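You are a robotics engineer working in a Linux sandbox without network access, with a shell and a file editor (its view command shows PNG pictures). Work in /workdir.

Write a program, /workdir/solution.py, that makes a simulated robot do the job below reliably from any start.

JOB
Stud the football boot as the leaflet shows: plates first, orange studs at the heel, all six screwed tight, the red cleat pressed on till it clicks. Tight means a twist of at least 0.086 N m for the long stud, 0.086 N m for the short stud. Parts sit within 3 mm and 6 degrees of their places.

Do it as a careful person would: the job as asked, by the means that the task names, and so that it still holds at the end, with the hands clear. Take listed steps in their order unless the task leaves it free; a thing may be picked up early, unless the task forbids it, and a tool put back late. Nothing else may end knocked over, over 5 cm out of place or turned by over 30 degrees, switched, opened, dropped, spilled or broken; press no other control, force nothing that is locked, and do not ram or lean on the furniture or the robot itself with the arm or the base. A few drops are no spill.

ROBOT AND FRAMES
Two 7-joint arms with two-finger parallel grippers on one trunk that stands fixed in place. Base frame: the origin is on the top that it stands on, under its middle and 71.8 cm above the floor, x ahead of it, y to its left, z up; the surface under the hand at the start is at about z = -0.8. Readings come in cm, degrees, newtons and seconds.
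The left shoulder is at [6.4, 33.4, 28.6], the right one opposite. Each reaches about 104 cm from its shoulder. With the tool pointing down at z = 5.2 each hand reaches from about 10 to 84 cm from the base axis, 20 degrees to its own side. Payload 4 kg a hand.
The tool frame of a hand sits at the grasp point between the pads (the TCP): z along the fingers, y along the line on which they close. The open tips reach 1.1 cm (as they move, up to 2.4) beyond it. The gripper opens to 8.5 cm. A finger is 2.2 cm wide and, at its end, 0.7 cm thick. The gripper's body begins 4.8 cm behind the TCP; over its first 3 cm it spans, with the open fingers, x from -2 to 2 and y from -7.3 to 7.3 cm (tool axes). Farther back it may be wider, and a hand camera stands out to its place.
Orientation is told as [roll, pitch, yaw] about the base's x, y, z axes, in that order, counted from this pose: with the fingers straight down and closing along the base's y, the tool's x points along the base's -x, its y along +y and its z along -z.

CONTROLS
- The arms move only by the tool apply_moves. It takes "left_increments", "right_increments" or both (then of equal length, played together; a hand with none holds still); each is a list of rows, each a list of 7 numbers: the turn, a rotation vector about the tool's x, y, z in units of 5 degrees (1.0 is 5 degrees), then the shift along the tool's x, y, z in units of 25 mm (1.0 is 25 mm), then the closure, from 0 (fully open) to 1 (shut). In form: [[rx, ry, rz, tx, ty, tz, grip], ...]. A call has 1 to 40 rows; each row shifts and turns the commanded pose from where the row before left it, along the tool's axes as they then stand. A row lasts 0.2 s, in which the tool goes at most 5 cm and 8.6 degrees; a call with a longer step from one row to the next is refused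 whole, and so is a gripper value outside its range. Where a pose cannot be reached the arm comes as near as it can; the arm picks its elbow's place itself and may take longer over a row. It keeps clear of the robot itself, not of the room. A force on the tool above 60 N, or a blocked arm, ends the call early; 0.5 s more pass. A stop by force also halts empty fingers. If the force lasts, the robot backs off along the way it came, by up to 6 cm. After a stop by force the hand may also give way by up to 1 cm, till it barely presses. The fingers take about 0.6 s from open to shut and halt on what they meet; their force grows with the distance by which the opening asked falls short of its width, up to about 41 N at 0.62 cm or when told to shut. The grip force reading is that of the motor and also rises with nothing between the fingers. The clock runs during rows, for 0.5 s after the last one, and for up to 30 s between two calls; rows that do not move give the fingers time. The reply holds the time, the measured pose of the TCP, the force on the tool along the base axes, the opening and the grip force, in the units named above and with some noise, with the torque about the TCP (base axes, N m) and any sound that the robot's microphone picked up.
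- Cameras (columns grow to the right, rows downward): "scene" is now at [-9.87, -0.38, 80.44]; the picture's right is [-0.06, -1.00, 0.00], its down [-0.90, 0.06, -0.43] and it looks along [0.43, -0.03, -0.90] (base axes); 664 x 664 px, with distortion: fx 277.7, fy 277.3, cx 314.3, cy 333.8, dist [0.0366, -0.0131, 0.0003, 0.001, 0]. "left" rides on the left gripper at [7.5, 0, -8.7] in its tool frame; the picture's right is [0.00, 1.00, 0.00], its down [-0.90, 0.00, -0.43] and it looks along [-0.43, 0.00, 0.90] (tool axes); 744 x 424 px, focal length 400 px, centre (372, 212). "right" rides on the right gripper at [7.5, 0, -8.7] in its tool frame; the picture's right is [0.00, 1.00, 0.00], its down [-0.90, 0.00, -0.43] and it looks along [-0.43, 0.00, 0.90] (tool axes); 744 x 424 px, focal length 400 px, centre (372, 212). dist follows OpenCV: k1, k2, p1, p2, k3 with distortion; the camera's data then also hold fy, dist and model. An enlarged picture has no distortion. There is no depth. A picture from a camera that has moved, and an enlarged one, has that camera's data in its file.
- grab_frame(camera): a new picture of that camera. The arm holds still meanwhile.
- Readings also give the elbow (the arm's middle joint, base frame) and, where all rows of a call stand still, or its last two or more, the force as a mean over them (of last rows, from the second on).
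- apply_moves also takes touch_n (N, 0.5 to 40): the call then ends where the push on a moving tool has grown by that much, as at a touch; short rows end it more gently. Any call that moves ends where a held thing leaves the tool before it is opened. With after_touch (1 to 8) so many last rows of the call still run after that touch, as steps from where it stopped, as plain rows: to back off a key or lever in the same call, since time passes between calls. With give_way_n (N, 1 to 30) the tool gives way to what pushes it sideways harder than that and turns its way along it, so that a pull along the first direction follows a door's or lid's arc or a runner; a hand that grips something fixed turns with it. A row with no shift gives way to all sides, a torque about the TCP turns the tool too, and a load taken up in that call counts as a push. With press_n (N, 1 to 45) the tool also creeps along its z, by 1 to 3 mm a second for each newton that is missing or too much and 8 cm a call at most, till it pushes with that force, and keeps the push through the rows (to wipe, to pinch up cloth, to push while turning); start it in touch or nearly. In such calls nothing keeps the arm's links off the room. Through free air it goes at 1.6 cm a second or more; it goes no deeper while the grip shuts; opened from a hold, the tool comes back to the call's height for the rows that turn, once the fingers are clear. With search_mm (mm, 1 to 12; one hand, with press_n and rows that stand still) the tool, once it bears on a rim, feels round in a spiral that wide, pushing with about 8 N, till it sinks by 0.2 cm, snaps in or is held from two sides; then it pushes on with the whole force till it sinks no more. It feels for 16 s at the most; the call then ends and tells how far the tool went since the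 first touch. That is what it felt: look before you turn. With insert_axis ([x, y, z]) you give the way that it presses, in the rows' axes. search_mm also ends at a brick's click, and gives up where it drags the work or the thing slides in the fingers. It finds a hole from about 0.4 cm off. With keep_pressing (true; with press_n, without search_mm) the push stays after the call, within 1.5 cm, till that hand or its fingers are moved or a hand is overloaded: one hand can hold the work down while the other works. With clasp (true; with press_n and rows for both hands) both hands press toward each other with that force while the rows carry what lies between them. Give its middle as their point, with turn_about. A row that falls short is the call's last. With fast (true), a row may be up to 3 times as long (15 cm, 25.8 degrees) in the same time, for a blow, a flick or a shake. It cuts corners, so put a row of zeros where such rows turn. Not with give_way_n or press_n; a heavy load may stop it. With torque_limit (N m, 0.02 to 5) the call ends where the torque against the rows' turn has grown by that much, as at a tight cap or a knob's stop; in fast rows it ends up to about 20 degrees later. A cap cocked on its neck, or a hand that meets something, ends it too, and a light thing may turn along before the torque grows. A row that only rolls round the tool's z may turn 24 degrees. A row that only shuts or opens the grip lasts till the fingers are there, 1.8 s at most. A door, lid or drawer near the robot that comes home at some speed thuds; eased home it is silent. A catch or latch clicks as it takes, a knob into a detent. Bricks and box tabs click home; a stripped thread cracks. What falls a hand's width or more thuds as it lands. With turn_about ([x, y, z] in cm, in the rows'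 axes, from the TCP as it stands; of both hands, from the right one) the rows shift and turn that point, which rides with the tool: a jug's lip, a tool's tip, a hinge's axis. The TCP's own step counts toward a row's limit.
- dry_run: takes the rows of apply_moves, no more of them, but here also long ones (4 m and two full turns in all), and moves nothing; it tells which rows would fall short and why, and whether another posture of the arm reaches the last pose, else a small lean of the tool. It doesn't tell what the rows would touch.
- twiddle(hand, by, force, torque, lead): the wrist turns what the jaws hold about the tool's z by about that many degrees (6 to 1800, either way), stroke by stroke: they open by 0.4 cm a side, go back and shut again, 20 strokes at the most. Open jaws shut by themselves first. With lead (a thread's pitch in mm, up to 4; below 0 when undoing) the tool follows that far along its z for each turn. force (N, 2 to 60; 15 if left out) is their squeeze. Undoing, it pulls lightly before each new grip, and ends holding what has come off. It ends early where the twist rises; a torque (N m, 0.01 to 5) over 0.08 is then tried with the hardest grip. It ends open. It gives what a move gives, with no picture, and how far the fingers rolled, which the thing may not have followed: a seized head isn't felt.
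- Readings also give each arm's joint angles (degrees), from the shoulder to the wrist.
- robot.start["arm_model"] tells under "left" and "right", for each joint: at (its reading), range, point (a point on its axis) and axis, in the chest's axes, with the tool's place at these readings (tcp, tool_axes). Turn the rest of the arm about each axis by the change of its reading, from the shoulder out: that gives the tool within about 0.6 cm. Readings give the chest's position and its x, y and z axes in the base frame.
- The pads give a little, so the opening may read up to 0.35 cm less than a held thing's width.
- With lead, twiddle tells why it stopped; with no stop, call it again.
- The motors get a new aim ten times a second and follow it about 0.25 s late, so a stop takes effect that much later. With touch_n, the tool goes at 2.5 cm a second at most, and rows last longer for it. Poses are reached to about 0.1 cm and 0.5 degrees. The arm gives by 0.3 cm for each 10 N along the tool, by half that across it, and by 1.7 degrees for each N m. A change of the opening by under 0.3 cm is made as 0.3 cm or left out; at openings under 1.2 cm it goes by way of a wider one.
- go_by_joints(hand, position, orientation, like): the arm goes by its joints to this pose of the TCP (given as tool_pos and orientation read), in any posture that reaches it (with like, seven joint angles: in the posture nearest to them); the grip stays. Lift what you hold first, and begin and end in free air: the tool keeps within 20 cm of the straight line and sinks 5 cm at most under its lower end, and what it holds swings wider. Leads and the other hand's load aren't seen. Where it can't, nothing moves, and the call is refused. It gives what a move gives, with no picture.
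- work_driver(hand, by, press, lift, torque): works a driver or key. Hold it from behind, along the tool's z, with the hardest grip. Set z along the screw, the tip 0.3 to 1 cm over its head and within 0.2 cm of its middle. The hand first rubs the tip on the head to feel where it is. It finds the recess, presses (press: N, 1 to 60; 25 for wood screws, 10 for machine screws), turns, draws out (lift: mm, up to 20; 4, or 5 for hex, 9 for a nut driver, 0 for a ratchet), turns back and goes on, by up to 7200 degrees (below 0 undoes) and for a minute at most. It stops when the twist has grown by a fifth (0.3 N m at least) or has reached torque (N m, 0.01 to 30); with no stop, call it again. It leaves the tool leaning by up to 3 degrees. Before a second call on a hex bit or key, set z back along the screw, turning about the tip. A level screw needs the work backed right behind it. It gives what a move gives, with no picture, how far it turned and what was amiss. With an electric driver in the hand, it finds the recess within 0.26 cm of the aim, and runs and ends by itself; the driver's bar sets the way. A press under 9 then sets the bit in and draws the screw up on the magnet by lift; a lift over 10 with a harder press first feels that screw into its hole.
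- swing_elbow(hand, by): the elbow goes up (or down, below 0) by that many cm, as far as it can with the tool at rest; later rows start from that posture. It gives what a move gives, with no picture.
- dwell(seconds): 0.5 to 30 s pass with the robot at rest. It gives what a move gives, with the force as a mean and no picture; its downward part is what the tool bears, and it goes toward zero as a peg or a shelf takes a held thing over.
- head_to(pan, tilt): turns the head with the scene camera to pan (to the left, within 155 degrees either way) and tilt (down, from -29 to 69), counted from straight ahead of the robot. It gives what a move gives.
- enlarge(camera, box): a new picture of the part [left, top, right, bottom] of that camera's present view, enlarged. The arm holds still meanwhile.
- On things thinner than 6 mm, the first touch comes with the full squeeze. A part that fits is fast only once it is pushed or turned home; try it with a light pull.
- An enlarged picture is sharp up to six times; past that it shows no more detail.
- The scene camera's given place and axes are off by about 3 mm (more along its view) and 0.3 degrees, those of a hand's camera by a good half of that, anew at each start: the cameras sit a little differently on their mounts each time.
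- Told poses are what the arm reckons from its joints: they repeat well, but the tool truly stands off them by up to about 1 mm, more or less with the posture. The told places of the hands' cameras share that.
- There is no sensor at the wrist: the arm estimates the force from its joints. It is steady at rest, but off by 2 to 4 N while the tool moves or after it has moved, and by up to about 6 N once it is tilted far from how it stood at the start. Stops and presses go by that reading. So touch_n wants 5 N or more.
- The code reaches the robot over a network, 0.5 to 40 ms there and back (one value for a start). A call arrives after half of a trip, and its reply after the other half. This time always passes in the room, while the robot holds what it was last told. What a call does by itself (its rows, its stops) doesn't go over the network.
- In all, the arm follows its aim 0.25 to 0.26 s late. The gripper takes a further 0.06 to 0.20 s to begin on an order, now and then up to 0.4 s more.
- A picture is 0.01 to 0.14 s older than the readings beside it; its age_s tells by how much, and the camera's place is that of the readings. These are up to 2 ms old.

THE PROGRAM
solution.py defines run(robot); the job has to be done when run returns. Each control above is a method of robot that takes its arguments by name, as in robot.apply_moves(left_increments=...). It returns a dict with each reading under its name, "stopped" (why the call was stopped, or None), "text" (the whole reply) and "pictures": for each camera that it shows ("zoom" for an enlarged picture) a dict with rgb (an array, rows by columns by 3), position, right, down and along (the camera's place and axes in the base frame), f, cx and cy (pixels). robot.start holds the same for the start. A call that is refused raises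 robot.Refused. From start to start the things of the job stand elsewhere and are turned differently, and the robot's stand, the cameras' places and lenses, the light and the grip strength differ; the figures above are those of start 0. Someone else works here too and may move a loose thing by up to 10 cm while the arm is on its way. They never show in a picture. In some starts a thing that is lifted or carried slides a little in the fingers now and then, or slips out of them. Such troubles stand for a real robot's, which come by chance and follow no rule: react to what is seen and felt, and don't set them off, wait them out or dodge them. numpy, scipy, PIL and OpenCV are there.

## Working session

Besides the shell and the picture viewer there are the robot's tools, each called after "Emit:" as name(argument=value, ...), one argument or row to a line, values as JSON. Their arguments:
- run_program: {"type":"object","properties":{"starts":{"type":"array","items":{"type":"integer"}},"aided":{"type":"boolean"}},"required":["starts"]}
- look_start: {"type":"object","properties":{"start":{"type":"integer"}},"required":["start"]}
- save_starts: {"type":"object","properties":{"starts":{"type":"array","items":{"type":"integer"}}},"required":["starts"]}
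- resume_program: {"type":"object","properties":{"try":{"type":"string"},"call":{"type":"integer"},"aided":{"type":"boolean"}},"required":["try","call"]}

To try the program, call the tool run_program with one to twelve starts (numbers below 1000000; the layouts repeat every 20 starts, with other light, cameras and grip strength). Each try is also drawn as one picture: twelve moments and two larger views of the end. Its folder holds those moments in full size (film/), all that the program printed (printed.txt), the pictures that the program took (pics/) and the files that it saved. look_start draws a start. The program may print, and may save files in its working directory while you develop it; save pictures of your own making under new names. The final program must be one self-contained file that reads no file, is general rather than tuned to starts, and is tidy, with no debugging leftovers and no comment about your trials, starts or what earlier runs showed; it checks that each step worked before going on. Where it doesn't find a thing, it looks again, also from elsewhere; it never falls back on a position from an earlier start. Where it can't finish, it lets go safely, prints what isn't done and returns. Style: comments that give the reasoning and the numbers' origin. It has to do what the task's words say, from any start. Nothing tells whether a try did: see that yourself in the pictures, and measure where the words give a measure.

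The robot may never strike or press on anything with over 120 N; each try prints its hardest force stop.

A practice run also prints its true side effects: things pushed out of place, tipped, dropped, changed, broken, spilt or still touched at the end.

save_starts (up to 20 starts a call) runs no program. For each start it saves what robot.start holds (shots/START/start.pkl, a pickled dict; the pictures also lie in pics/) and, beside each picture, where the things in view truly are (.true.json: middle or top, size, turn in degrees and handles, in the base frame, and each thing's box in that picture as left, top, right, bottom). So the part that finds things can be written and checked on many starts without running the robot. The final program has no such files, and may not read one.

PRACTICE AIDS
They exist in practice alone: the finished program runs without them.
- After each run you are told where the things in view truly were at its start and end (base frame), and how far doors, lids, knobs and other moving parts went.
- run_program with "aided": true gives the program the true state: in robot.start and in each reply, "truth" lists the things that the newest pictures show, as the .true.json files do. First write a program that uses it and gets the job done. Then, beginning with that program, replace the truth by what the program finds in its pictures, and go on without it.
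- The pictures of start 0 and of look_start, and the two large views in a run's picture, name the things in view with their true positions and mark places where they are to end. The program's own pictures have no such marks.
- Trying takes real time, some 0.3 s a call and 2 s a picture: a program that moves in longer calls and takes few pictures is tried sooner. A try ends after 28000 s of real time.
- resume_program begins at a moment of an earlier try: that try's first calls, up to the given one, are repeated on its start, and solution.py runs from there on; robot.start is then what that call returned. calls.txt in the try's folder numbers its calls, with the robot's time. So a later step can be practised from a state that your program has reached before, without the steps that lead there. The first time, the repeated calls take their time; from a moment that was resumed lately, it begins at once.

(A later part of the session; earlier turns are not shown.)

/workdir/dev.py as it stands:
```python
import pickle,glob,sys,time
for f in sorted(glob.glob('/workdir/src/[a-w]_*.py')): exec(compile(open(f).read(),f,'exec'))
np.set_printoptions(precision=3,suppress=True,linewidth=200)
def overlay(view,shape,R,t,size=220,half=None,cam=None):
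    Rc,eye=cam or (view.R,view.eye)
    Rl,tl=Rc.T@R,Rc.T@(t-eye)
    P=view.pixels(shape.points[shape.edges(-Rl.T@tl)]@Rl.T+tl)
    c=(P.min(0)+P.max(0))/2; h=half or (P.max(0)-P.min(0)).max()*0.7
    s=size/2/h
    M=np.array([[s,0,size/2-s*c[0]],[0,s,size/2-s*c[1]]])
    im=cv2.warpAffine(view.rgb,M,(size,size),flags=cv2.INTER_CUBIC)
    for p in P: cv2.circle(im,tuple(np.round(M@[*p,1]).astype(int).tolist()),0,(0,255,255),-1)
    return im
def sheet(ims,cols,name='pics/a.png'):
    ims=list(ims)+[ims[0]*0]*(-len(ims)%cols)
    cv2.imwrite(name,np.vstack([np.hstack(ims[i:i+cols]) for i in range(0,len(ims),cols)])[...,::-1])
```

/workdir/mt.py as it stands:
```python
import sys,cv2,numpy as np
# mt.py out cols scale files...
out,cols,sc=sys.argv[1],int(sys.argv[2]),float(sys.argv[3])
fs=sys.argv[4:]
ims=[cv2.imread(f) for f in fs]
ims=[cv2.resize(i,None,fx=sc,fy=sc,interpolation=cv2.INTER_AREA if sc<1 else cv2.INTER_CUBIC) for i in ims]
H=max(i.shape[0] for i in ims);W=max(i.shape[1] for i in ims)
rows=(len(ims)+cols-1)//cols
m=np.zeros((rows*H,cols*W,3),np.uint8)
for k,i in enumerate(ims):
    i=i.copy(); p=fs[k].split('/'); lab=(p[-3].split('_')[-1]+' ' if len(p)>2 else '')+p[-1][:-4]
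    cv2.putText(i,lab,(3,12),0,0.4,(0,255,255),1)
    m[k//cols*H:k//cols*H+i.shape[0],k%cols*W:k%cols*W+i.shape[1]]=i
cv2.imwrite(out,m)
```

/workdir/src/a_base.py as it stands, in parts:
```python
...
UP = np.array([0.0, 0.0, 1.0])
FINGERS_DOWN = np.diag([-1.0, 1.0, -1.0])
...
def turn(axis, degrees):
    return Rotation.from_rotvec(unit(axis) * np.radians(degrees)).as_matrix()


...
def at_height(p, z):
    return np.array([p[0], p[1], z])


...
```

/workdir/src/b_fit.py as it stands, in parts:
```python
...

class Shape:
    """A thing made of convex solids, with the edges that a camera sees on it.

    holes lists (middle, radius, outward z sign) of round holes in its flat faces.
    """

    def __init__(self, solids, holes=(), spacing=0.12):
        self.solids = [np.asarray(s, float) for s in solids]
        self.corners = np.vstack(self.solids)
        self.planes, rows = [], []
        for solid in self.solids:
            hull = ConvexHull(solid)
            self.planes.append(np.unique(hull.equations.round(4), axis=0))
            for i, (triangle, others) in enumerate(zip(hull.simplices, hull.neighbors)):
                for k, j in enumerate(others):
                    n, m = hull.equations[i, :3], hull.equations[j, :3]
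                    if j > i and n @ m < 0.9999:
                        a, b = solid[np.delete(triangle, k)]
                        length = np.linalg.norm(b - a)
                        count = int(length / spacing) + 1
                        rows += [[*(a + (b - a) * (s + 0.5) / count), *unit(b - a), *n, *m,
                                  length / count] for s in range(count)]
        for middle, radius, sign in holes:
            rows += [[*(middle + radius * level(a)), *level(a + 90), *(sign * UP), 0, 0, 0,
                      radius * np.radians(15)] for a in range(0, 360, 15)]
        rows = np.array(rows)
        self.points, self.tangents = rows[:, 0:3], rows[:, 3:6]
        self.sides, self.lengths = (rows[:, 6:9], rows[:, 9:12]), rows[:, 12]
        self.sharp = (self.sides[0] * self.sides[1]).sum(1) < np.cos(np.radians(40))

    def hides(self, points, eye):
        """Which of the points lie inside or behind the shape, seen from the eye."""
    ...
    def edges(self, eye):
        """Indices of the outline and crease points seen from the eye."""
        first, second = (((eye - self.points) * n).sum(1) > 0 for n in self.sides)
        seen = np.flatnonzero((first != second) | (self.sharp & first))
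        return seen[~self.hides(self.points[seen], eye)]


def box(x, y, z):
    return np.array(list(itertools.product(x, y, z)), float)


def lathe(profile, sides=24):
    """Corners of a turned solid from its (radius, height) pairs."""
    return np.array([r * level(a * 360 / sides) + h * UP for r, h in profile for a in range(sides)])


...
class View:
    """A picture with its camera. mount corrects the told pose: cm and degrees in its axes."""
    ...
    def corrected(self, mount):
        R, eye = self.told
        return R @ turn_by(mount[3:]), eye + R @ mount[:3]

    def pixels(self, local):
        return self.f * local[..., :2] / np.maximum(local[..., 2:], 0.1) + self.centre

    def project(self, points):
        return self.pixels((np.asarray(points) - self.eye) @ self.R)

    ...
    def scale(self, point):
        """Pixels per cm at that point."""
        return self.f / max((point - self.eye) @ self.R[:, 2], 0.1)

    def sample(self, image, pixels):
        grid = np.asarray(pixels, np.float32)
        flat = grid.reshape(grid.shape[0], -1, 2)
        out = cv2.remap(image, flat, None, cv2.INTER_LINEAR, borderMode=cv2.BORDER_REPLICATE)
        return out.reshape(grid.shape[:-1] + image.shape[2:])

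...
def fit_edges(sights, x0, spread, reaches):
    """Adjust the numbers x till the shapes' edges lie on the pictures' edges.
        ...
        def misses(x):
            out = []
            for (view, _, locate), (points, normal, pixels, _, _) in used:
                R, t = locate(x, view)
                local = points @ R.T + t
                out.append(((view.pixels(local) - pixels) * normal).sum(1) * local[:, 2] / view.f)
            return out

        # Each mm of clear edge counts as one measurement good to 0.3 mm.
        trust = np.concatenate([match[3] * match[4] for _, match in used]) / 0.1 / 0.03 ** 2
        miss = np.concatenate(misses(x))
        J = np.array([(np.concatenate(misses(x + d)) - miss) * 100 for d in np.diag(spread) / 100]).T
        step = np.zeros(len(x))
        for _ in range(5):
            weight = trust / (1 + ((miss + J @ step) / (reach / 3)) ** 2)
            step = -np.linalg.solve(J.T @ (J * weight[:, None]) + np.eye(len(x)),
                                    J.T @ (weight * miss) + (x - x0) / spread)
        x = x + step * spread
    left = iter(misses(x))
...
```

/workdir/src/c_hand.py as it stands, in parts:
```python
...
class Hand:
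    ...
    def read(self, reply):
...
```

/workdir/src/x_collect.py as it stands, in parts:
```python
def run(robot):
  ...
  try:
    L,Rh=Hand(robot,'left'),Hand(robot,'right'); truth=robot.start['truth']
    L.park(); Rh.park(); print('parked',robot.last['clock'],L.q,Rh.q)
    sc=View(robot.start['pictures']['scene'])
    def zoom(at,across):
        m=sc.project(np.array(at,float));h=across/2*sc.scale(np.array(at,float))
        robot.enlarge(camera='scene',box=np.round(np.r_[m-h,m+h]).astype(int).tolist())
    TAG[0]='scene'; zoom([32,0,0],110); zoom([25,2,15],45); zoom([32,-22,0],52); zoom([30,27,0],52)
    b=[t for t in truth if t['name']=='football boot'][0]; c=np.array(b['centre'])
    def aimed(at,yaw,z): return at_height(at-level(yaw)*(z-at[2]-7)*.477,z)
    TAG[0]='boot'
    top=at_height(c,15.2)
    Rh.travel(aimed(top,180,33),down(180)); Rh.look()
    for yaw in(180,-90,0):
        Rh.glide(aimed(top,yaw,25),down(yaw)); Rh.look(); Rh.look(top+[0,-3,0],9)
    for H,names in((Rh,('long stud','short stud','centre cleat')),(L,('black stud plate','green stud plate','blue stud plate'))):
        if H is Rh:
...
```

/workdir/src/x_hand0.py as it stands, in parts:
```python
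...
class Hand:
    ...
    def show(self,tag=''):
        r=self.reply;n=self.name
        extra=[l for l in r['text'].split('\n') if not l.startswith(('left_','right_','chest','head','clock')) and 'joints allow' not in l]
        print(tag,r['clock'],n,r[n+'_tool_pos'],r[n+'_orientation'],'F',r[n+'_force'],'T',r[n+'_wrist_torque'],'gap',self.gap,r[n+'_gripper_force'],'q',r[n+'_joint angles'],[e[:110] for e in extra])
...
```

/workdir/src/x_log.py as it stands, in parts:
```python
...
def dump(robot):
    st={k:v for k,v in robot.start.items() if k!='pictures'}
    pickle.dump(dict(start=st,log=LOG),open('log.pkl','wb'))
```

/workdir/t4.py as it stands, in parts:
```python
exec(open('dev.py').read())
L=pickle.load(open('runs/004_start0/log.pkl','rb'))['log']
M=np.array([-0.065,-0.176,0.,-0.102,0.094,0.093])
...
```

```bash
cd /workdir && cat runs/013_start1/calls.txt; cat >> dev.py <<'EOF'
def load(run):
    d=pickle.load(open(run+'/log.pkl','rb'))
    for l in d['log']:
        if l['pic']['rgb'].ndim<3: l['pic']['rgb']=cv2.imdecode(l['pic']['rgb'],1)
    return d['start'],d['log']
EOF
python - <<'EOF'
exec(open('dev.py').read())
for r in('1','5','19'):
  s,L=load('runs/013_start'+r)
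  for l in L[4:]: print(l['tag'],l['n'],l['read'][l['cam']+'_tool_pos'],l['read'][l['cam']+'_orientation'],l['read'][l['cam']+'_joint angles'])
EOF
python mt.py pics/a.png 3 0.7 runs/013_start19/pics/00[4-8]_zoom.png runs/013_start5/pics/00[4-8]_zoom.png; ls runs/013_start19/pics | head -30
```

```text
1 3.3 s apply_moves
2 18.1 s go_by_joints
3 18.1 s enlarge
4 18.1 s enlarge
5 18.2 s enlarge
6 18.2 s enlarge
7 22.1 s apply_moves
8 22.1 s grab_frame
boot 8 [28.65, 3.21, 32.88] [0.2, -0.2, 179.8] [-77.8, -43.0, -84.6, 81.6, -43.4, 100.0, -14.3]
boot 8 [34.72, 4.43, 32.94] [0.0, -0.1, 179.9] [38.4, 24.0, -22.1, 73.7, 8.8, 84.0, -59.8]
boot 10 [30.93, 4.41, 25.0] [0.1, -0.2, 180.0] [41.0, 24.0, -22.2, 88.9, 9.3, 69.2, -64.8]
boot 11 [30.93, 4.41, 25.0] [0.1, -0.2, 180.0] [41.0, 24.0, -22.2, 88.9, 9.3, 69.2, -64.8]
boot 13 [29.59, 5.74, 24.93] [-0.1, 0.1, -90.0] [30.8, 28.5, -42.7, 88.0, 19.9, 71.2, 13.4]
boot 14 [29.59, 5.74, 24.93] [-0.1, 0.1, -90.0] [30.8, 28.5, -42.7, 88.0, 19.9, 71.2, 13.4]
boot 16 [28.27, 4.42, 25.02] [0.2, -0.2, -0.1] [18.4, 35.7, -67.8, 91.2, 34.0, 76.1, 89.1]
boot 17 [28.27, 4.42, 25.02] [0.2, -0.2, -0.1] [18.4, 35.7, -67.8, 91.2, 34.0, 76.1, 89.1]
survey 20 [40.75, -23.81, 32.97] [-0.1, -0.1, -149.9] [9.9, 7.3, -5.3, 94.5, 0.7, 78.3, 14.7]
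survey 22 [42.02, -27.38, 32.98] [0.0, -0.1, 90.0] [18.2, 7.5, 11.2, 94.2, -1.6, 78.4, -96.7]
survey 24 [52.39, 5.05, 33.0] [-0.1, 0.1, -179.8] [36.1, 43.8, -9.8, 37.7, 6.8, 98.7, -42.0]
long stud 26 [22.27, -37.91, 32.99] [0.2, 0.0, 60.1] [12.2, -21.5, 17.6, 117.8, 6.3, 83.0, -116.5]
long stud 28 [37.2, -35.31, 32.94] [0.1, 0.0, 140.2] [24.2, 0.0, 28.9, 102.4, 0.1, 77.6, -35.1]
long stud 30 [36.6, -29.87, 32.96] [-0.2, -0.1, 60.2] [27.3, -0.7, 21.5, 103.0, 0.3, 77.5, -125.7]
long stud 32 [52.0, -27.19, 32.98] [0.1, 0.1, 139.9] [18.8, 21.3, 17.8, 76.5, -6.3, 83.2, -41.5]
short stud 34 [16.61, -34.12, 32.93] [0.0, -0.1, 59.8] [11.0, -30.3, 7.2, 122.1, 3.5, 87.9, -125.1]
short stud 36 [31.77, -31.49, 32.98] [0.1, 0.1, 140.0] [34.9, -8.5, 26.9, 109.2, 4.1, 78.4, -49.1]
centre cleat 38 [34.17, -33.9, 33.04] [-0.4, 0.1, 60.0] [22.7, -4.7, 22.4, 106.4, 2.1, 77.7, -120.7]
centre cleat 40 [49.17, -31.26, 32.95] [0.1, 0.1, 140.0] [17.5, 17.0, 21.2, 82.9, -6.0, 81.2, -36.2]
black stud plate 43 [33.66, 34.47, 33.06] [0.0, 0.1, -89.7] [-14.9, -4.0, -10.7, 105.9, -0.7, 78.0, -85.9]
black stud plate 45 [45.09, 23.12, 33.07] [0.1, -0.2, -179.8] [-5.6, 14.9, -25.7, 86.5, 6.3, 80.3, -20.7]
blue stud plate 47 [36.13, 41.67, 33.14] [-0.1, 0.0, -73.8] [-19.1, 1.0, -2.8, 101.1, 0.0, 78.1, -89.9]
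blue stud plate 49 [50.26, 33.79, 33.11] [-0.2, -0.2, -164.1] [-13.8, 19.6, -18.5, 79.2, 6.3, 82.4, -20.5]
green stud plate 51 [26.08, 42.37, 33.14] [-0.1, -0.2, -73.5] [-26.5, -11.9, -0.7, 112.2, -0.3, 79.8, -80.5]
green stud plate 53 [40.23, 34.7, 33.11] [-0.1, 0.0, -163.7] [-11.0, 5.0, -8.9, 96.8, 0.9, 78.2, -14.3]
boot 8 [30.46, 5.94, 33.0] [0.2, -0.1, -179.8] [-83.1, -42.1, -93.0, 75.0, -42.5, 99.3, -19.1]
boot 10 [26.61, 5.88, 24.96] [0.0, -0.2, 180.0] [60.6, 20.9, -1.6, 91.5, 0.5, 67.7, -62.3]
boot 11 [26.61, 5.88, 24.96] [0.0, -0.2, 180.0] [60.6, 20.9, -1.6, 91.5, 0.5, 67.7, -62.3]
boot 13 [25.34, 7.23, 24.96] [0.1, 0.0, -90.1] [49.2, 23.3, -21.7, 89.9, 9.2, 68.5, 17.3]
boot 14 [25.34, 7.23, 24.96] [0.1, 0.0, -90.1] [49.2, 23.3, -21.7, 89.9, 9.2, 68.5, 17.3]
boot 16 [23.98, 5.88, 24.96] [0.1, 0.1, 0.2] [36.1, 24.8, -41.8, 92.8, 17.3, 69.0, 98.6]
boot 17 [23.98, 5.88, 24.96] [0.1, 0.1, 0.2] [36.1, 24.8, -41.8, 92.8, 17.3, 69.0, 98.6]
survey 20 [40.77, -23.85, 32.96] [-0.1, -0.1, -150.1] [7.8, 7.4, -7.6, 94.4, 0.9, 78.3, 14.3]
survey 22 [41.98, -27.38, 32.96] [-0.1, 0.0, 89.9] [12.9, 7.5, 4.9, 94.2, -0.6, 78.2, -98.1]
survey 24 [52.41, 5.01, 32.98] [0.3, -0.1, 179.8] [34.8, 44.6, -14.5, 36.7, 10.4, 99.8, -43.7]
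long stud 26 [15.13, -39.02, 32.95] [0.1, 0.0, 59.9] [7.3, -32.4, 15.8, 122.1, 8.4, 89.4, -114.1]
long stud 28 [30.43, -36.36, 32.91] [0.1, 0.0, 140.2] [37.5, -12.2, 36.4, 110.9, 7.4, 79.0, -43.0]
long stud 30 [33.8, -20.85, 32.97] [-0.2, 0.1, 59.8] [35.1, -0.9, 11.3, 103.2, 0.4, 77.6, -144.1]
long stud 32 [49.14, -18.24, 33.04] [0.2, 0.0, 139.9] [25.1, 20.1, 9.4, 77.6, -3.1, 82.7, -56.0]
short stud 34 [16.88, -33.56, 32.96] [-0.1, 0.0, 59.7] [15.1, -30.0, 7.4, 122.0, 3.8, 87.7, -129.1]
short stud 36 [31.86, -30.98, 32.99] [-0.1, 0.0, 140.0] [37.3, -8.6, 28.2, 109.2, 4.1, 78.3, -50.2]
short stud 38 [30.77, -40.42, 33.0] [0.0, 0.0, 59.7] [19.5, -9.0, 30.9, 109.3, 4.7, 78.4, -110.2]
short stud 40 [46.12, -37.77, 32.98] [-0.1, -0.1, 140.1] [17.6, 13.8, 32.1, 88.2, -7.5, 80.2, -24.9]
centre cleat 42 [35.0, -26.44, 33.03] [-0.1, 0.0, 60.0] [38.5, -2.3, 25.1, 104.3, 1.1, 77.7, -133.7]
centre cleat 44 [50.25, -23.78, 33.01] [0.1, 0.0, 139.9] [26.0, 19.8, 21.1, 78.8, -7.0, 82.6, -45.3]
black stud plate 47 [28.82, 36.32, 32.88] [0.1, 0.0, -88.8] [-33.8, -11.1, -19.6, 111.4, -3.8, 79.0, -75.9]
black stud plate 49 [40.33, 25.33, 32.94] [0.1, -0.1, -178.8] [-14.7, 7.9, -31.1, 95.1, 4.0, 78.1, -18.1]
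blue stud plate 51 [30.79, 43.41, 32.9] [0.1, -0.2, -70.2] [-33.2, -5.1, -8.9, 107.3, -1.0, 77.7, -85.2]
blue stud plate 53 [45.21, 36.6, 32.94] [-0.2, -0.1, -160.5] [-24.2, 13.4, -24.2, 88.4, 5.6, 79.6, -19.9]
green stud plate 55 [20.59, 43.86, 32.85] [0.1, -0.2, -68.9] [-44.1, -17.8, -4.3, 116.6, -1.6, 81.2, -70.8]
green stud plate 57 [35.19, 37.47, 32.86] [-0.1, 0.1, -158.9] [-21.6, -1.3, -12.4, 103.8, -0.2, 77.4, -11.8]
000_left.json
000_left.png
000_right.json
000_right.png
000_scene.json
000_scene.png
004_zoom.json
004_zoom.png
005_zoom.json
005_zoom.png
006_zoom.json
006_zoom.png
007_zoom.json
007_zoom.png
009_right.json
009_right.png
012_right.json
012_right.png
013_zoom.json
013_zoom.png
015_right.json
015_right.png
016_zoom.json
016_zoom.png
019_right.json
019_right.png
020_zoom.json
020_zoom.png
024_right.json
024_right.png
```

```bash
cd /workdir && python - <<'EOF'
exec(open('dev.py').read())
ims=[]
for r in('1','5','11','14','18','19'):
  s,L=load('runs/013_start'+r); ims.append(cv2.resize(L[0]['pic']['rgb'][120:560],None,fx=.85,fy=.85,interpolation=cv2.INTER_AREA))
sheet(ims,3)
ims=[]
for r in('5','11','14','18','19'):
  s,L=load('runs/013_start'+r)
  for l in L:
    if 'stud' in l['tag'] and 'plate' not in l['tag'] or 'cleat' in l['tag']: ims.append(cv2.resize(l['pic']['rgb'][92:332,252:492],(140,140),interpolation=cv2.INTER_AREA))
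sheet(ims,10,'pics/b.png')
EOF
```

```text
(no output)
```

View /workdir/pics/a.png

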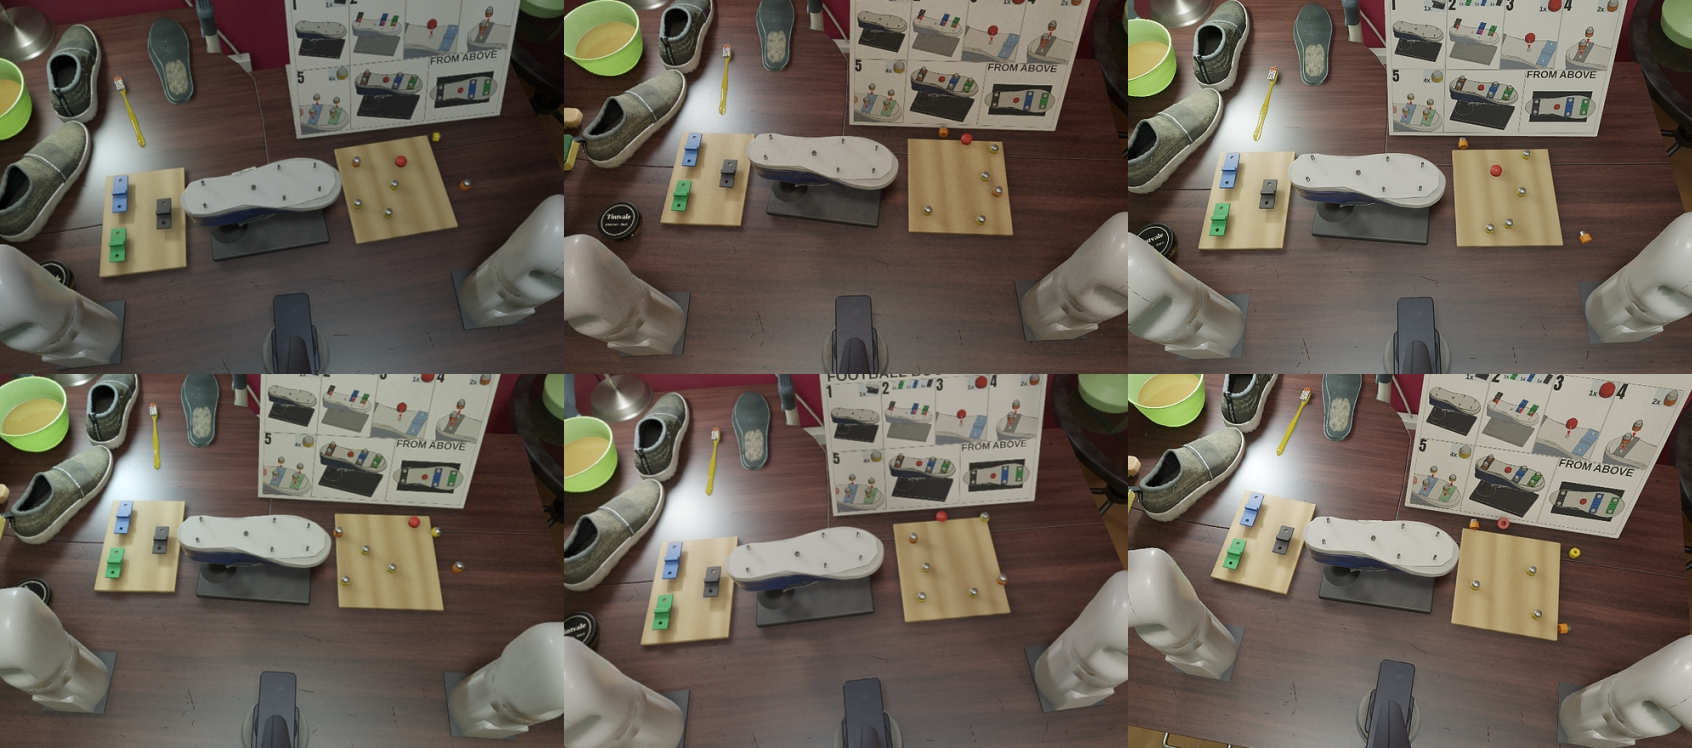

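View /workdir/pics/b.png

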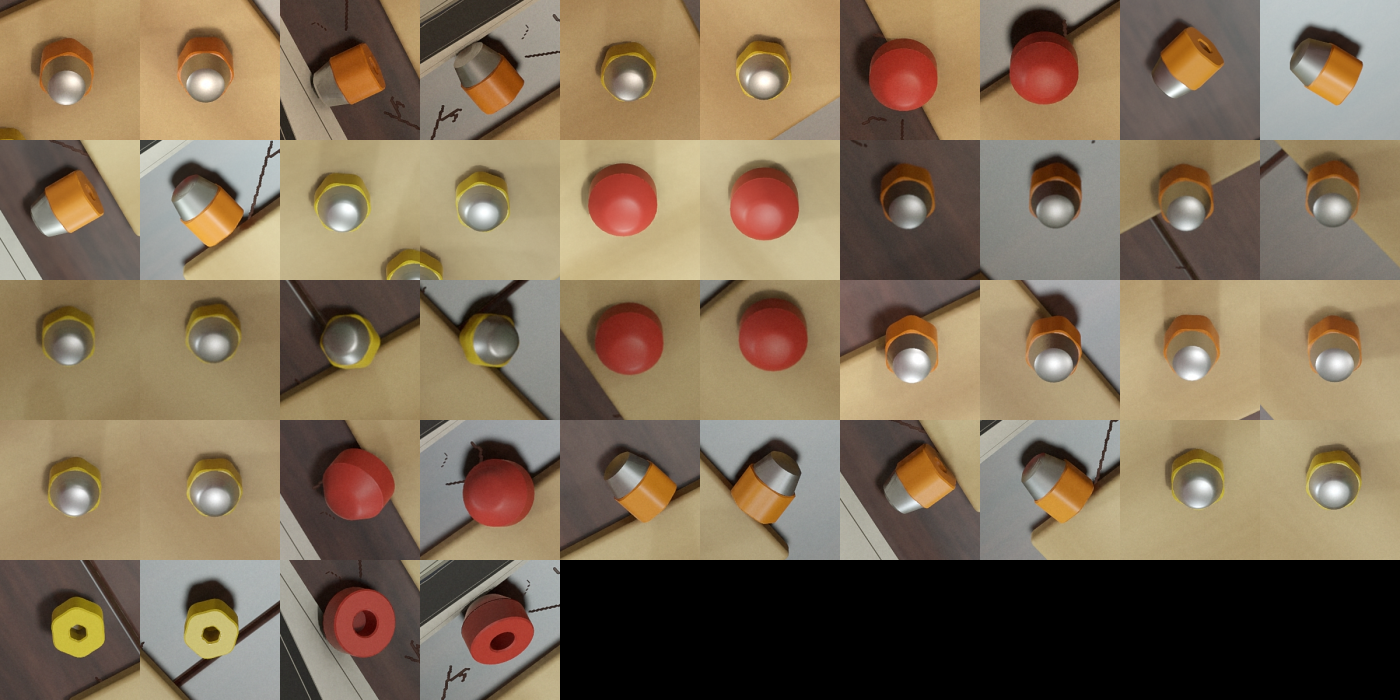

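```bash
cd /workdir && cat > t5.py <<'EOF'
exec(open('dev.py').read())
L=pickle.load(open('runs/004_start0/log.pkl','rb'))['log']
M=np.array([-0.065,-0.176,0.15,-0.102,0.094,0.093])
print([(l['tag'],l['pic']['rgb'].shape[0]) for l in L][:14])
V=[View(l['pic'],M) for l in L if l['tag']=='boot']
peg=np.array([24.585,1.614,14.3]);Rb=turn(UP,-92.95)
xs=np.arange(-13,16,1/22);ys=np.arange(8,-8,-1/22)
G=np.stack([*np.meshgrid(xs,ys),np.zeros((len(ys),len(xs)))],-1)
ims=[]
for v in V:
    im=v.sample(v.rgb,v.project(G@Rb.T+peg)).copy()
    for x in range(-12,16,2):
        cv2.putText(im,str(x),(int((x+13)*22)-5,10),0,.35,(255,255,0))
        for y in range(-6,8,2): cv2.circle(im,(int((x+13)*22),int((8-y)*22)),1,(255,0,0),-1)
    cv2.putText(im,str(np.round(Rb.T@(v.eye-peg),1)),(5,345),0,.5,(0,255,0))
    ims.append(im)
sheet(ims,2)
EOF
python t5.py
```

```text
[('shape', 664), ('shape', 664), ('shape', 664), ('shape', 664), ('boot', 424), ('boot', 424), ('boot', 424), ('boot', 424), ('bootz', 424), ('bootz', 424), ('bootz', 424), ('bootz', 424), ('bootz', 424), ('bootz', 424)]
```

View /workdir/pics/a.png

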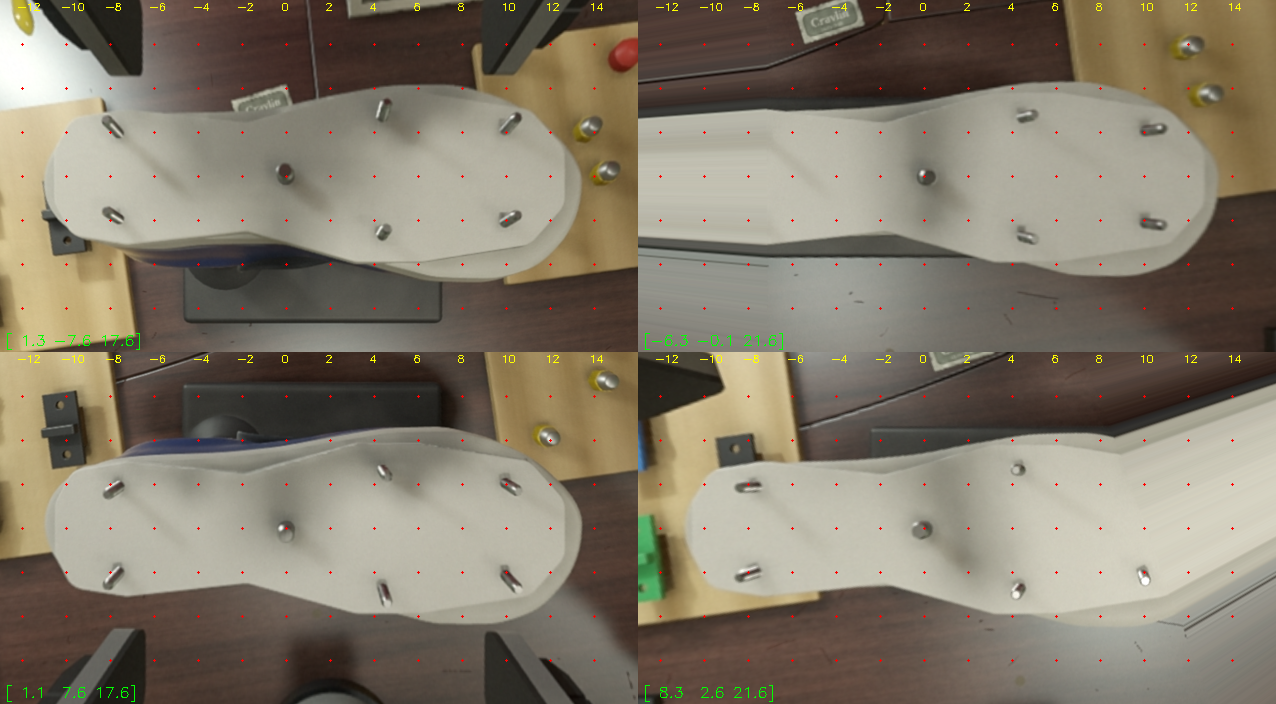

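```bash
cd /workdir && python - <<'EOF'
exec(open('dev.py').read())
import os
for k in (0,1,2,7,21,39,1019):
    s=pickle.load(open(f'shots/{k}/start.pkl','rb'))
    o=[]
    for c in('left','right'):
        p=s['pictures'][c];R=Rotation.from_euler('xyz',s[c+'_orientation'],True).as_matrix()@FINGERS_DOWN
        o.append((p['rgb'].shape[:2],p['f'],p['cx'],p['cy'],p.get('dist'),R.T@(np.array(p['position'])-s[c+'_tool_pos']),R.T@p['along']))
    print(k,o)
EOF
cat >> src/b_fit.py <<'EOF'


def upright(x, view):
    """For fit_edges: a thing that stands at x[:3], turned to the heading x[3]."""
    return view.R.T @ turn(UP, x[3]), view.R.T @ (x[:3] - view.eye)


def search_edges(view, shape, near, span, headings, step):
    """Try an upright shape on a grid of places, span cm either way, and at each heading.

    Gives the place and heading where most of its edges have a parallel edge in the picture.
    """
    gx, gy = (cv2.Sobel(view.smooth, cv2.CV_32F, *order, scale=1 / 8) for order in ((1, 0), (0, 1)))
    field = np.dstack([(gx * gx - gy * gy).sum(2), (2 * gx * gy).sum(2), (gx * gx + gy * gy).sum(2)])
    # A slope of 2.5 grey levels a pixel stands out from grain; steeper ones count no more.
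    field = field[..., :2] / (field[..., 2:] + 3 * 2.5 ** 2) * view.free[..., None]
    field = cv2.GaussianBlur(field, (0, 0), 0.6 * step * view.scale(near))
    field[[0, -1]] = field[:, [0, -1]] = 0
    steps = np.arange(-span, span + step / 2, step)
    places = (near + box(steps, steps, [0]) - view.eye) @ view.R
    best, best_worth = None, -np.inf
    for heading in headings:
        R, t = upright(np.r_[near, heading], view)
        seen = shape.edges(-R.T @ t)
        run = np.cumsum(shape.lengths[seen])
        seen = seen[np.searchsorted(run, np.linspace(0, run[-1], 70, endpoint=False))]
        points = shape.points[seen] @ R.T
        along = view.pixels(points + t + 0.01 * shape.tangents[seen] @ R.T) - view.pixels(points + t)
        twice = 2 * np.arctan2(along[:, 1], along[:, 0])
        found = view.sample(field, view.pixels(places[:, None] + points))
        worth = -(found * np.c_[np.cos(twice), np.sin(twice)]).sum((1, 2))
        if worth.max() > best_worth:
            best, best_worth = np.r_[view.R @ places[worth.argmax()] + view.eye, heading], worth.max()
    return best
EOF
cat > src/d_things.py <<'EOF'


# ---------------------------------------------------------------- the things, measured in cm

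def slab(outline, bottom, top):
    """Corners of a flat solid from the (x, half width) pairs of its outline."""
    return np.array([[x, side * y, z] for x, y in outline for side in (-1, 1) for z in (bottom, top)])


def placed(solids, R, t):
    return [solid @ R.T + t for solid in solids]


# The boot's frame has its origin on the sole at the cleat's peg, and x toward the toe.
SOLE_HEIGHT = 15.05
POST_HEIGHT = 1.1
PEG_HEIGHT = 0.6
PLATE_THICKNESS = 0.3
RIB_HEIGHT = 1.1
SOLE = Shape([
    slab([(-10.5, 0.9), (-9.7, 2.4), (-7.1, 3.05), (-1.7, 2.5), (0, 1)], -0.5, 0),
    slab([(-3, 1), (-1.7, 2.5), (3.5, 3.9), (5.6, 3.9), (10.7, 3.15), (12.55, 1)], -0.5, 0),
    slab([(-11.2, 0.5), (-10.5, 1.9), (-9, 2.8), (-6, 3), (0, 2.95)], -1.1, -0.5),
    slab([(-1, 2.8), (5, 4.35), (8, 4.55), (10.5, 4.1), (12.5, 2.8), (13.7, 0.9)], -1.1, -0.5),
], spacing=0.4)
POST = lathe([(0.25, 0), (0.25, POST_HEIGHT - 0.1), (0.15, POST_HEIGHT)], 16)
PEG = lathe([(0.4, PEG_HEIGHT - 0.14), (0.4, PEG_HEIGHT - 0.09), (0.3, PEG_HEIGHT)], 16)
# An A3 sheet that leans back by 27 degrees; the origin is the middle of its foot.
LEAFLET = Shape([[[x, y, z] for x, z in ((0, 0), (13.5, 26.5), (13.6, 26.4)) for y in (-21, 21)]],
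                spacing=1.0)
STUD_BOARD = Shape([box([-10, 10], [-9.5, 9.5], [0, 0.8])], spacing=0.6)
PLATE_BOARD = Shape([box([-10, 10], [-7.5, 7.5], [0, 0.8])], spacing=0.6)
EOF
cat > t6.py <<'EOF'
exec(open('dev.py').read())
ims=[]
def draw(im,v,shape,x):
    R,t=upright(x,v)
    for p in v.pixels(shape.points[shape.edges(-R.T@t)]@R.T+t): cv2.circle(im,tuple(np.round(p).astype(int).tolist()),0,(0,255,255),-1)
for r in('1','5','11','14','18','19'):
    s,L=load('runs/013_start'+r); v=View(L[0]['pic']); im=v.rgb.copy(); T={t['name']:t for l in L for t in l['truth'] or []}
    for name,shape,near,span,hs in(('football boot',SOLE,[26,2,14.6],16,range(-125,-58,3)),('football boot leaflet',LEAFLET,[42,-22,-.4],15,range(-21,22,2)),('boot stud board',STUD_BOARD,[29,-23,-.4],14,range(-24,25,3)),('stud plate board',PLATE_BOARD,[29,25,-.4],14,range(-24,25,3))):
        t0=time.time();x0=search_edges(v,shape,np.array(near),span,hs,.6)
        x,sh=fit_edges([(v,shape,upright)],x0,[1,1,.01,3],[.8,.5,.4]);draw(im,v,shape,x)
        print(r,name,x0,x,sh,T.get(name,{}).get('centre'),T.get(name,{}).get('yaw'),round(time.time()-t0,1))
    ims.append(im[40:480])
sheet(ims[:4],2)
EOF
python t6.py
```

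```text
0 [((424, 744), 399.8, 372.0, 212.0, None, array([ 7.555,  0.075, -8.703]), array([-0.43 , -0.001,  0.903])), ((424, 744), 399.8, 372.0, 212.0, None, array([ 7.469, -0.035, -8.826]), array([-0.432,  0.   ,  0.902]))]
1 [((424, 744), 399.8, 372.0, 212.0, None, array([ 7.565,  0.083, -8.677]), array([-0.43 ,  0.001,  0.903])), ((424, 744), 399.8, 372.0, 212.0, None, array([ 7.47 ,  0.003, -8.83 ]), array([-0.43 , -0.   ,  0.903]))]
2 [((424, 744), 399.8, 372.0, 212.0, None, array([ 7.575,  0.06 , -8.667]), array([-0.431, -0.   ,  0.903])), ((424, 744), 399.8, 372.0, 212.0, None, array([ 7.505,  0.016, -8.803]), array([-0.431, -0.001,  0.902]))]
7 [((424, 744), 399.8, 372.0, 212.0, None, array([ 7.58 ,  0.073, -8.71 ]), array([-0.431, -0.   ,  0.902])), ((424, 744), 399.8, 372.0, 212.0, None, array([ 7.49, -0.01, -8.82]), array([-0.43 , -0.001,  0.903]))]
21 [((424, 744), 399.8, 372.0, 212.0, None, array([ 7.57 ,  0.075, -8.727]), array([-0.429, -0.001,  0.903])), ((424, 744), 399.8, 372.0, 212.0, None, array([ 7.465,  0.   , -8.833]), array([-0.43 , -0.001,  0.903]))]
39 [((424, 744), 399.8, 372.0, 212.0, None, array([ 7.55 ,  0.085, -8.7  ]), array([-0.429,  0.001,  0.903])), ((424, 744), 399.8, 372.0, 212.0, None, array([ 7.485,  0.005, -8.823]), array([-0.429,  0.   ,  0.903]))]
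1019 [((424, 744), 399.8, 372.0, 212.0, None, array([ 7.575,  0.064, -8.723]), array([-0.43 , -0.001,  0.903])), ((424, 744), 399.8, 372.0, 212.0, None, array([ 7.505, -0.023, -8.843]), array([-0.431,  0.   ,  0.902]))]
1 football boot [ 23.2   4.6  14.6 -86. ] [ 23.382   4.623  14.865 -85.832] [0.718] [23.5, 3.2, 7.6] -85.0 0.2
1 football boot leaflet [ 43.8 -24.4  -0.4   1. ] [ 43.054 -24.477   0.277   2.046] [0.774] None None 0.2
1 boot stud board [ 28.8 -20.8  -0.4   6. ] [ 28.538 -20.995  -0.284   4.671] [1.] None None 0.1
1 stud plate board [26.4 26.  -0.4  3. ] [26.312 25.997 -0.435  1.894] [0.96] None None 0.1
5 football boot [  29.8    5.2   14.6 -101. ] [  29.573    5.132   14.788 -100.295] [0.719] [29.6, 4.4, 7.7] -100.0 0.2
5 football boot leaflet [ 44.4 -22.   -0.4  -3. ] [ 43.699 -22.046   0.037  -2.307] [0.731] [53.2, -21.9, 12.8] -94.0 0.2
5 boot stud board [ 30.  -21.4  -0.4  -6. ] [ 30.322 -21.136  -0.592  -4.622] [0.907] [30.4, -20.8, 0.0] -94.0 0.1
5 stud plate board [33.6 26.6 -0.4 -3. ] [34.061 26.577 -0.742 -4.591] [0.752] [34.0, 27.1, 0.6] -94.0 0.1
11 football boot [ 26.2   8.2  14.6 -98. ] [ 26.087   8.195  14.855 -97.411] [0.682] [26.0, 7.2, 8.0] -97.0 0.2
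11 football boot leaflet [ 43.2 -17.2  -0.4  -3. ] [ 42.425 -16.805   0.617  -2.597] [0.868] [51.3, -17.2, 13.2] -93.0 0.2
11 boot stud board [ 28.2 -17.8  -0.4  -3. ] [ 28.221 -17.552  -0.272  -1.493] [1.] [28.2, -17.5, 0.4] -91.0 0.1
11 stud plate board [29.4 30.8 -0.4  0. ] [29.608 30.71  -0.459 -1.527] [0.928] [29.5, 30.5, 1.0] -91.0 0.1
14 football boot [ 28.    6.4  14.6 -92. ] [ 27.857   6.273  14.836 -91.603] [0.707] [28.2, 5.2, 7.8] -91.0 0.2
14 football boot leaflet [ 46.2 -15.4  -0.4   1. ] [ 45.907 -15.203   0.037  -0.377] [0.83] [54.9, -15.1, 13.0] -90.0 0.2
14 boot stud board [ 31.8 -19.6  -0.4   3. ] [ 32.172 -19.756  -0.554   1.471] [0.95] [32.4, -19.7, 0.1] -88.0 0.1
14 stud plate board [32.4 27.8 -0.4  3. ] [32.866 27.676 -0.654  2.634] [0.836] [33.0, 27.8, 0.7] -88.0 0.1
18 football boot [ 26.2   7.6  14.6 -89. ] [ 26.017   7.555  14.806 -89.899] [0.702] [26.3, 7.1, 7.6] -90.0 0.2
18 football boot leaflet [ 42.  -19.   -0.4  -1. ] [ 41.788 -19.091   0.103  -1.613] [0.831] [50.8, -18.6, 12.8] -92.0 0.2
18 boot stud board [ 27.6 -19.   -0.4  -3. ] [ 27.779 -19.073  -0.517  -1.939] [0.942] [28.0, -18.4, -0.1] -92.0 0.1
18 stud plate board [29.4 28.4 -0.4 -3. ] [29.424 28.741 -0.739 -2.064] [0.756] [29.6, 29.6, 0.5] -92.0 0.1
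19 football boot [ 25.6   7.   14.6 -89. ] [ 25.544   6.854  14.853 -88.771] [0.736] [25.3, 5.9, 7.9] -88.0 0.2
19 football boot leaflet [ 43.8 -17.8  -0.4  -1. ] [ 43.079 -17.848   0.363   0.16 ] [0.914] [51.5, -17.5, 13.1] -90.0 0.2
19 boot stud board [ 29.4 -18.4  -0.4   0. ] [ 29.129 -18.37   -0.405   0.007] [1.] [28.7, -18.0, 0.3] -90.0 0.1
19 stud plate board [29.4 28.4 -0.4 -3. ] [29.819 28.765 -0.54  -3.444] [0.936] [29.4, 29.1, 0.9] -94.0 0.1
```

View /workdir/pics/a.png

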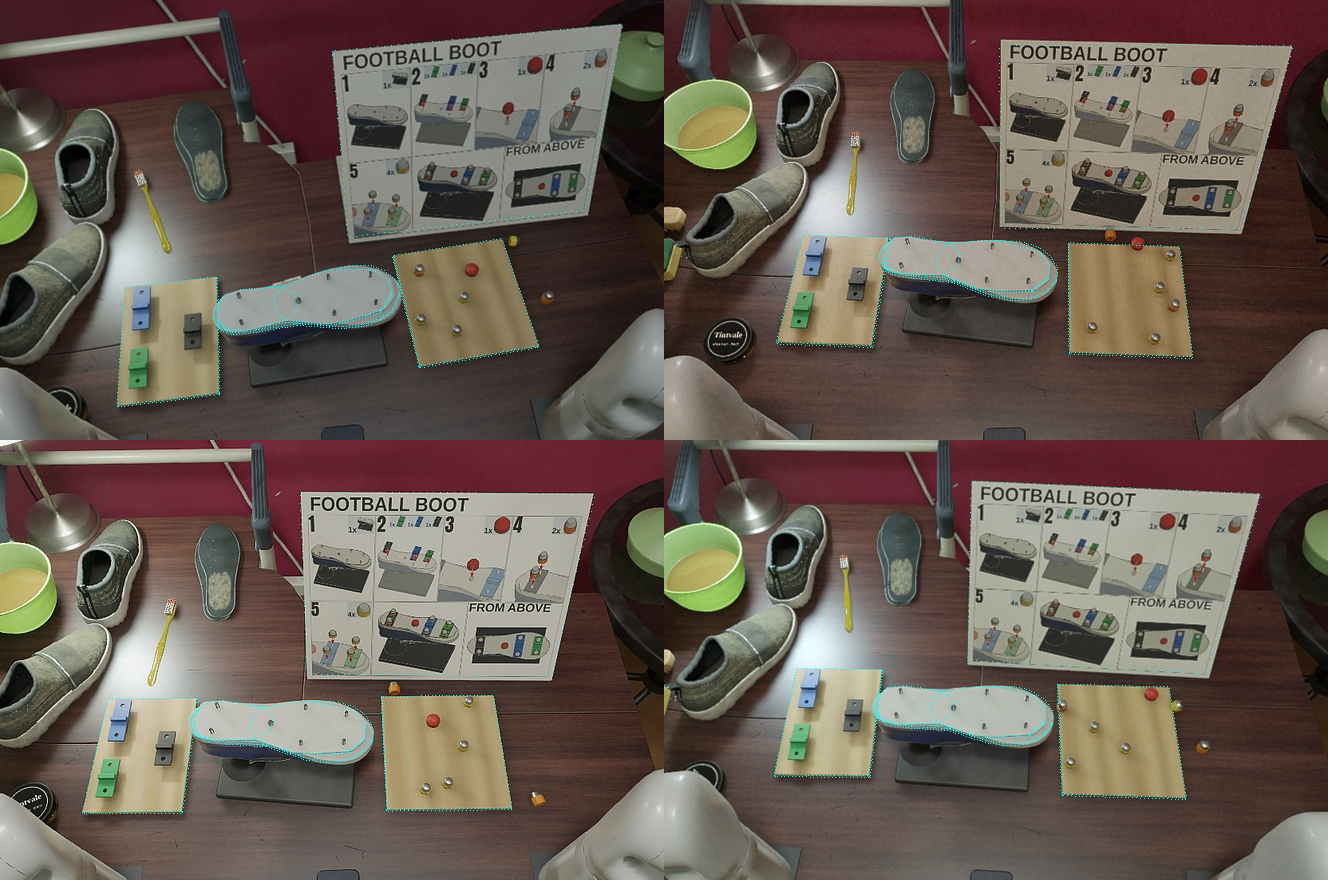

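```bash
cd /workdir && python - <<'EOF'
s=open('src/b_fit.py').read()
s=s.replace('''        rows = np.array(rows)
        self.points,''','''        rows = np.array(rows)
        # Where two solids meet flush, the seam between them does not show.
        at, n, m = rows[:, 0:3], 0.03 * rows[:, 6:9], 0.03 * rows[:, 9:12]
        one, other, both = (distance(self.planes, at + probe) < -0.005 for probe in (n - m, m - n, n + m))
        rows = rows[~((one | other) & ~both & m.any(1))]
        self.points,''')
s=s.replace('''class Shape:''','''def planes_of(solid):
    return np.unique(ConvexHull(solid).equations.round(4), axis=0)


def distance(solids, points):
    """How far at least each point is from the solids, given by their planes; below 0 inside."""
    return np.min([(points @ planes[:, :3].T + planes[:, 3]).max(1) for planes in solids], axis=0)


class Shape:''')
s=s.replace('''        self.planes, rows = [], []
''','''        self.planes, rows = [planes_of(solid) for solid in self.solids], []
''').replace('''            self.planes.append(np.unique(hull.equations.round(4), axis=0))
''','')
s=s.replace('''        # Each mm of clear edge counts as one measurement good to 0.3 mm.
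        trust = np.concatenate([match[3] * match[4] for _, match in used]) / 0.1 / 0.03 ** 2
''','''        # An edge is found to 0.3 mm or a pixel, anew on each stretch three times that long.
        errors = [max(0.03, locate(x, view)[1][2] / view.f) for (view, _, locate), _ in used]
        trust = np.concatenate([match[3] * match[4] / (3 * error ** 3)
                                for (_, match), error in zip(used, errors)])
''')
open('src/b_fit.py','w').write(s)
EOF
cat > t7.py <<'EOF'
exec(open('dev.py').read())
posts=[(x,s*y,0) for x,y in((10,2.1),(4.4,2.7),(-7.6,1.95)) for s in(-1,1)]
FIT=Shape([POST+p for p in posts]+[PEG],spacing=.08)
def loc(x,v):
    R,e=v.corrected(x[4:]);return R.T@turn(UP,x[3]),R.T@(x[:3]-e)
out={};ims=[]
for r in('5','11','14','18','19'):
    s,L=load('runs/013_start'+r); T={t['name']:t for l in L for t in l['truth'] or []}
    V=[View(l['pic']) for l in L if l['tag']=='boot'];b=T['football boot'];z=b['foot_top_z'][1]-1.1+.03
    t0=time.time();x=search_edges(V[1],SOLE,at_height(b['centre'],z),4,b['yaw']+np.arange(-6,7,1.5),.3)
    x,sh=fit_edges([(V[1],SOLE,upright)],x,[1,1,1e-4,3],[.5,.3,.2]);print(r,x,sh)
    x,sh=fit_edges([(v,SOLE,loc) for v in V if v.f<500],np.r_[x,np.zeros(6)],[1,1,1e-4,3]+[.05]*6,[.4,.3]);print(x,sh)
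    x,sh=fit_edges([(v,FIT,loc) for v in V],np.r_[x[:4],np.zeros(6)],[1,1,1e-4,3]+[.2]*6,[.3,.2,.2,.15,.1,.1,.07,.05,.05]);print(x,sh,time.time()-t0)
    out[r]=x
    for v in V[1:5]: ims.append(overlay(v,FIT,*loc(x,v),300,cam=(np.eye(3),np.zeros(3))))
pickle.dump(out,open('pics/cal.pkl','wb'))
EOF
python t7.py
```

```text
5 [ 29.762   6.075  14.63  -99.792] [0.573]
[ 29.897   5.935  14.63  -99.751  -0.062  -0.159   0.151  -0.01    0.168   0.093] [0.697 0.737 0.778 0.743]
[ 29.687   5.755  14.63  -99.18   -0.082  -0.045   0.017  -0.136   0.1     0.115] [0.284 0.394 0.609 0.28  0.362 0.18  0.33 ] 0.3098001480102539
11 [ 26.203   8.761  15.03  -97.301] [0.607]
[ 26.219   8.619  15.03  -97.195   0.174  -0.07    0.135  -0.13   -0.072  -0.05 ] [0.614 0.65  0.725 0.749]
[ 26.123   8.584  15.03  -96.975  -0.098  -0.013   0.069  -0.109   0.135   0.052] [0.465 0.636 0.85  0.196 0.221 0.166 0.189] 0.3014562129974365
14 [ 28.422   6.579  14.83  -91.22 ] [0.593]
[ 28.303   6.423  14.83  -91.377   0.025   0.021   0.308  -0.175  -0.012   0.002] [0.704 0.715 0.714 0.755]
[ 28.244   6.396  14.83  -91.018   0.021   0.105   0.043  -0.088  -0.086  -0.035] [0.302 0.522 0.869 0.566 0.814 0.46  0.821] 0.3314075469970703
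18 [ 26.25    8.51   14.63  -90.129] [0.587]
[ 26.353   8.477  14.63  -90.019  -0.15   -0.006   0.1     0.287   0.226   0.096] [0.633 0.725 0.718 0.74 ]
[ 26.349   8.217  14.63  -89.782  -0.049  -0.118   0.099   0.047  -0.036  -0.032] [0.224 0.637 0.897 0.644 0.85  0.514 0.864] 0.3086678981781006
19 [ 25.47    7.228  14.93  -88.942] [0.63]
[ 25.296   7.21   14.93  -88.914  -0.005   0.173   0.266   0.109  -0.06   -0.032] [0.644 0.732 0.728 0.729]
[ 25.215   7.206  14.93  -88.375  -0.034   0.152   0.02   -0.149  -0.118  -0.066] [0.202 0.679 0.902 0.692 0.849 0.51  0.87 ] 0.3097078800201416
```

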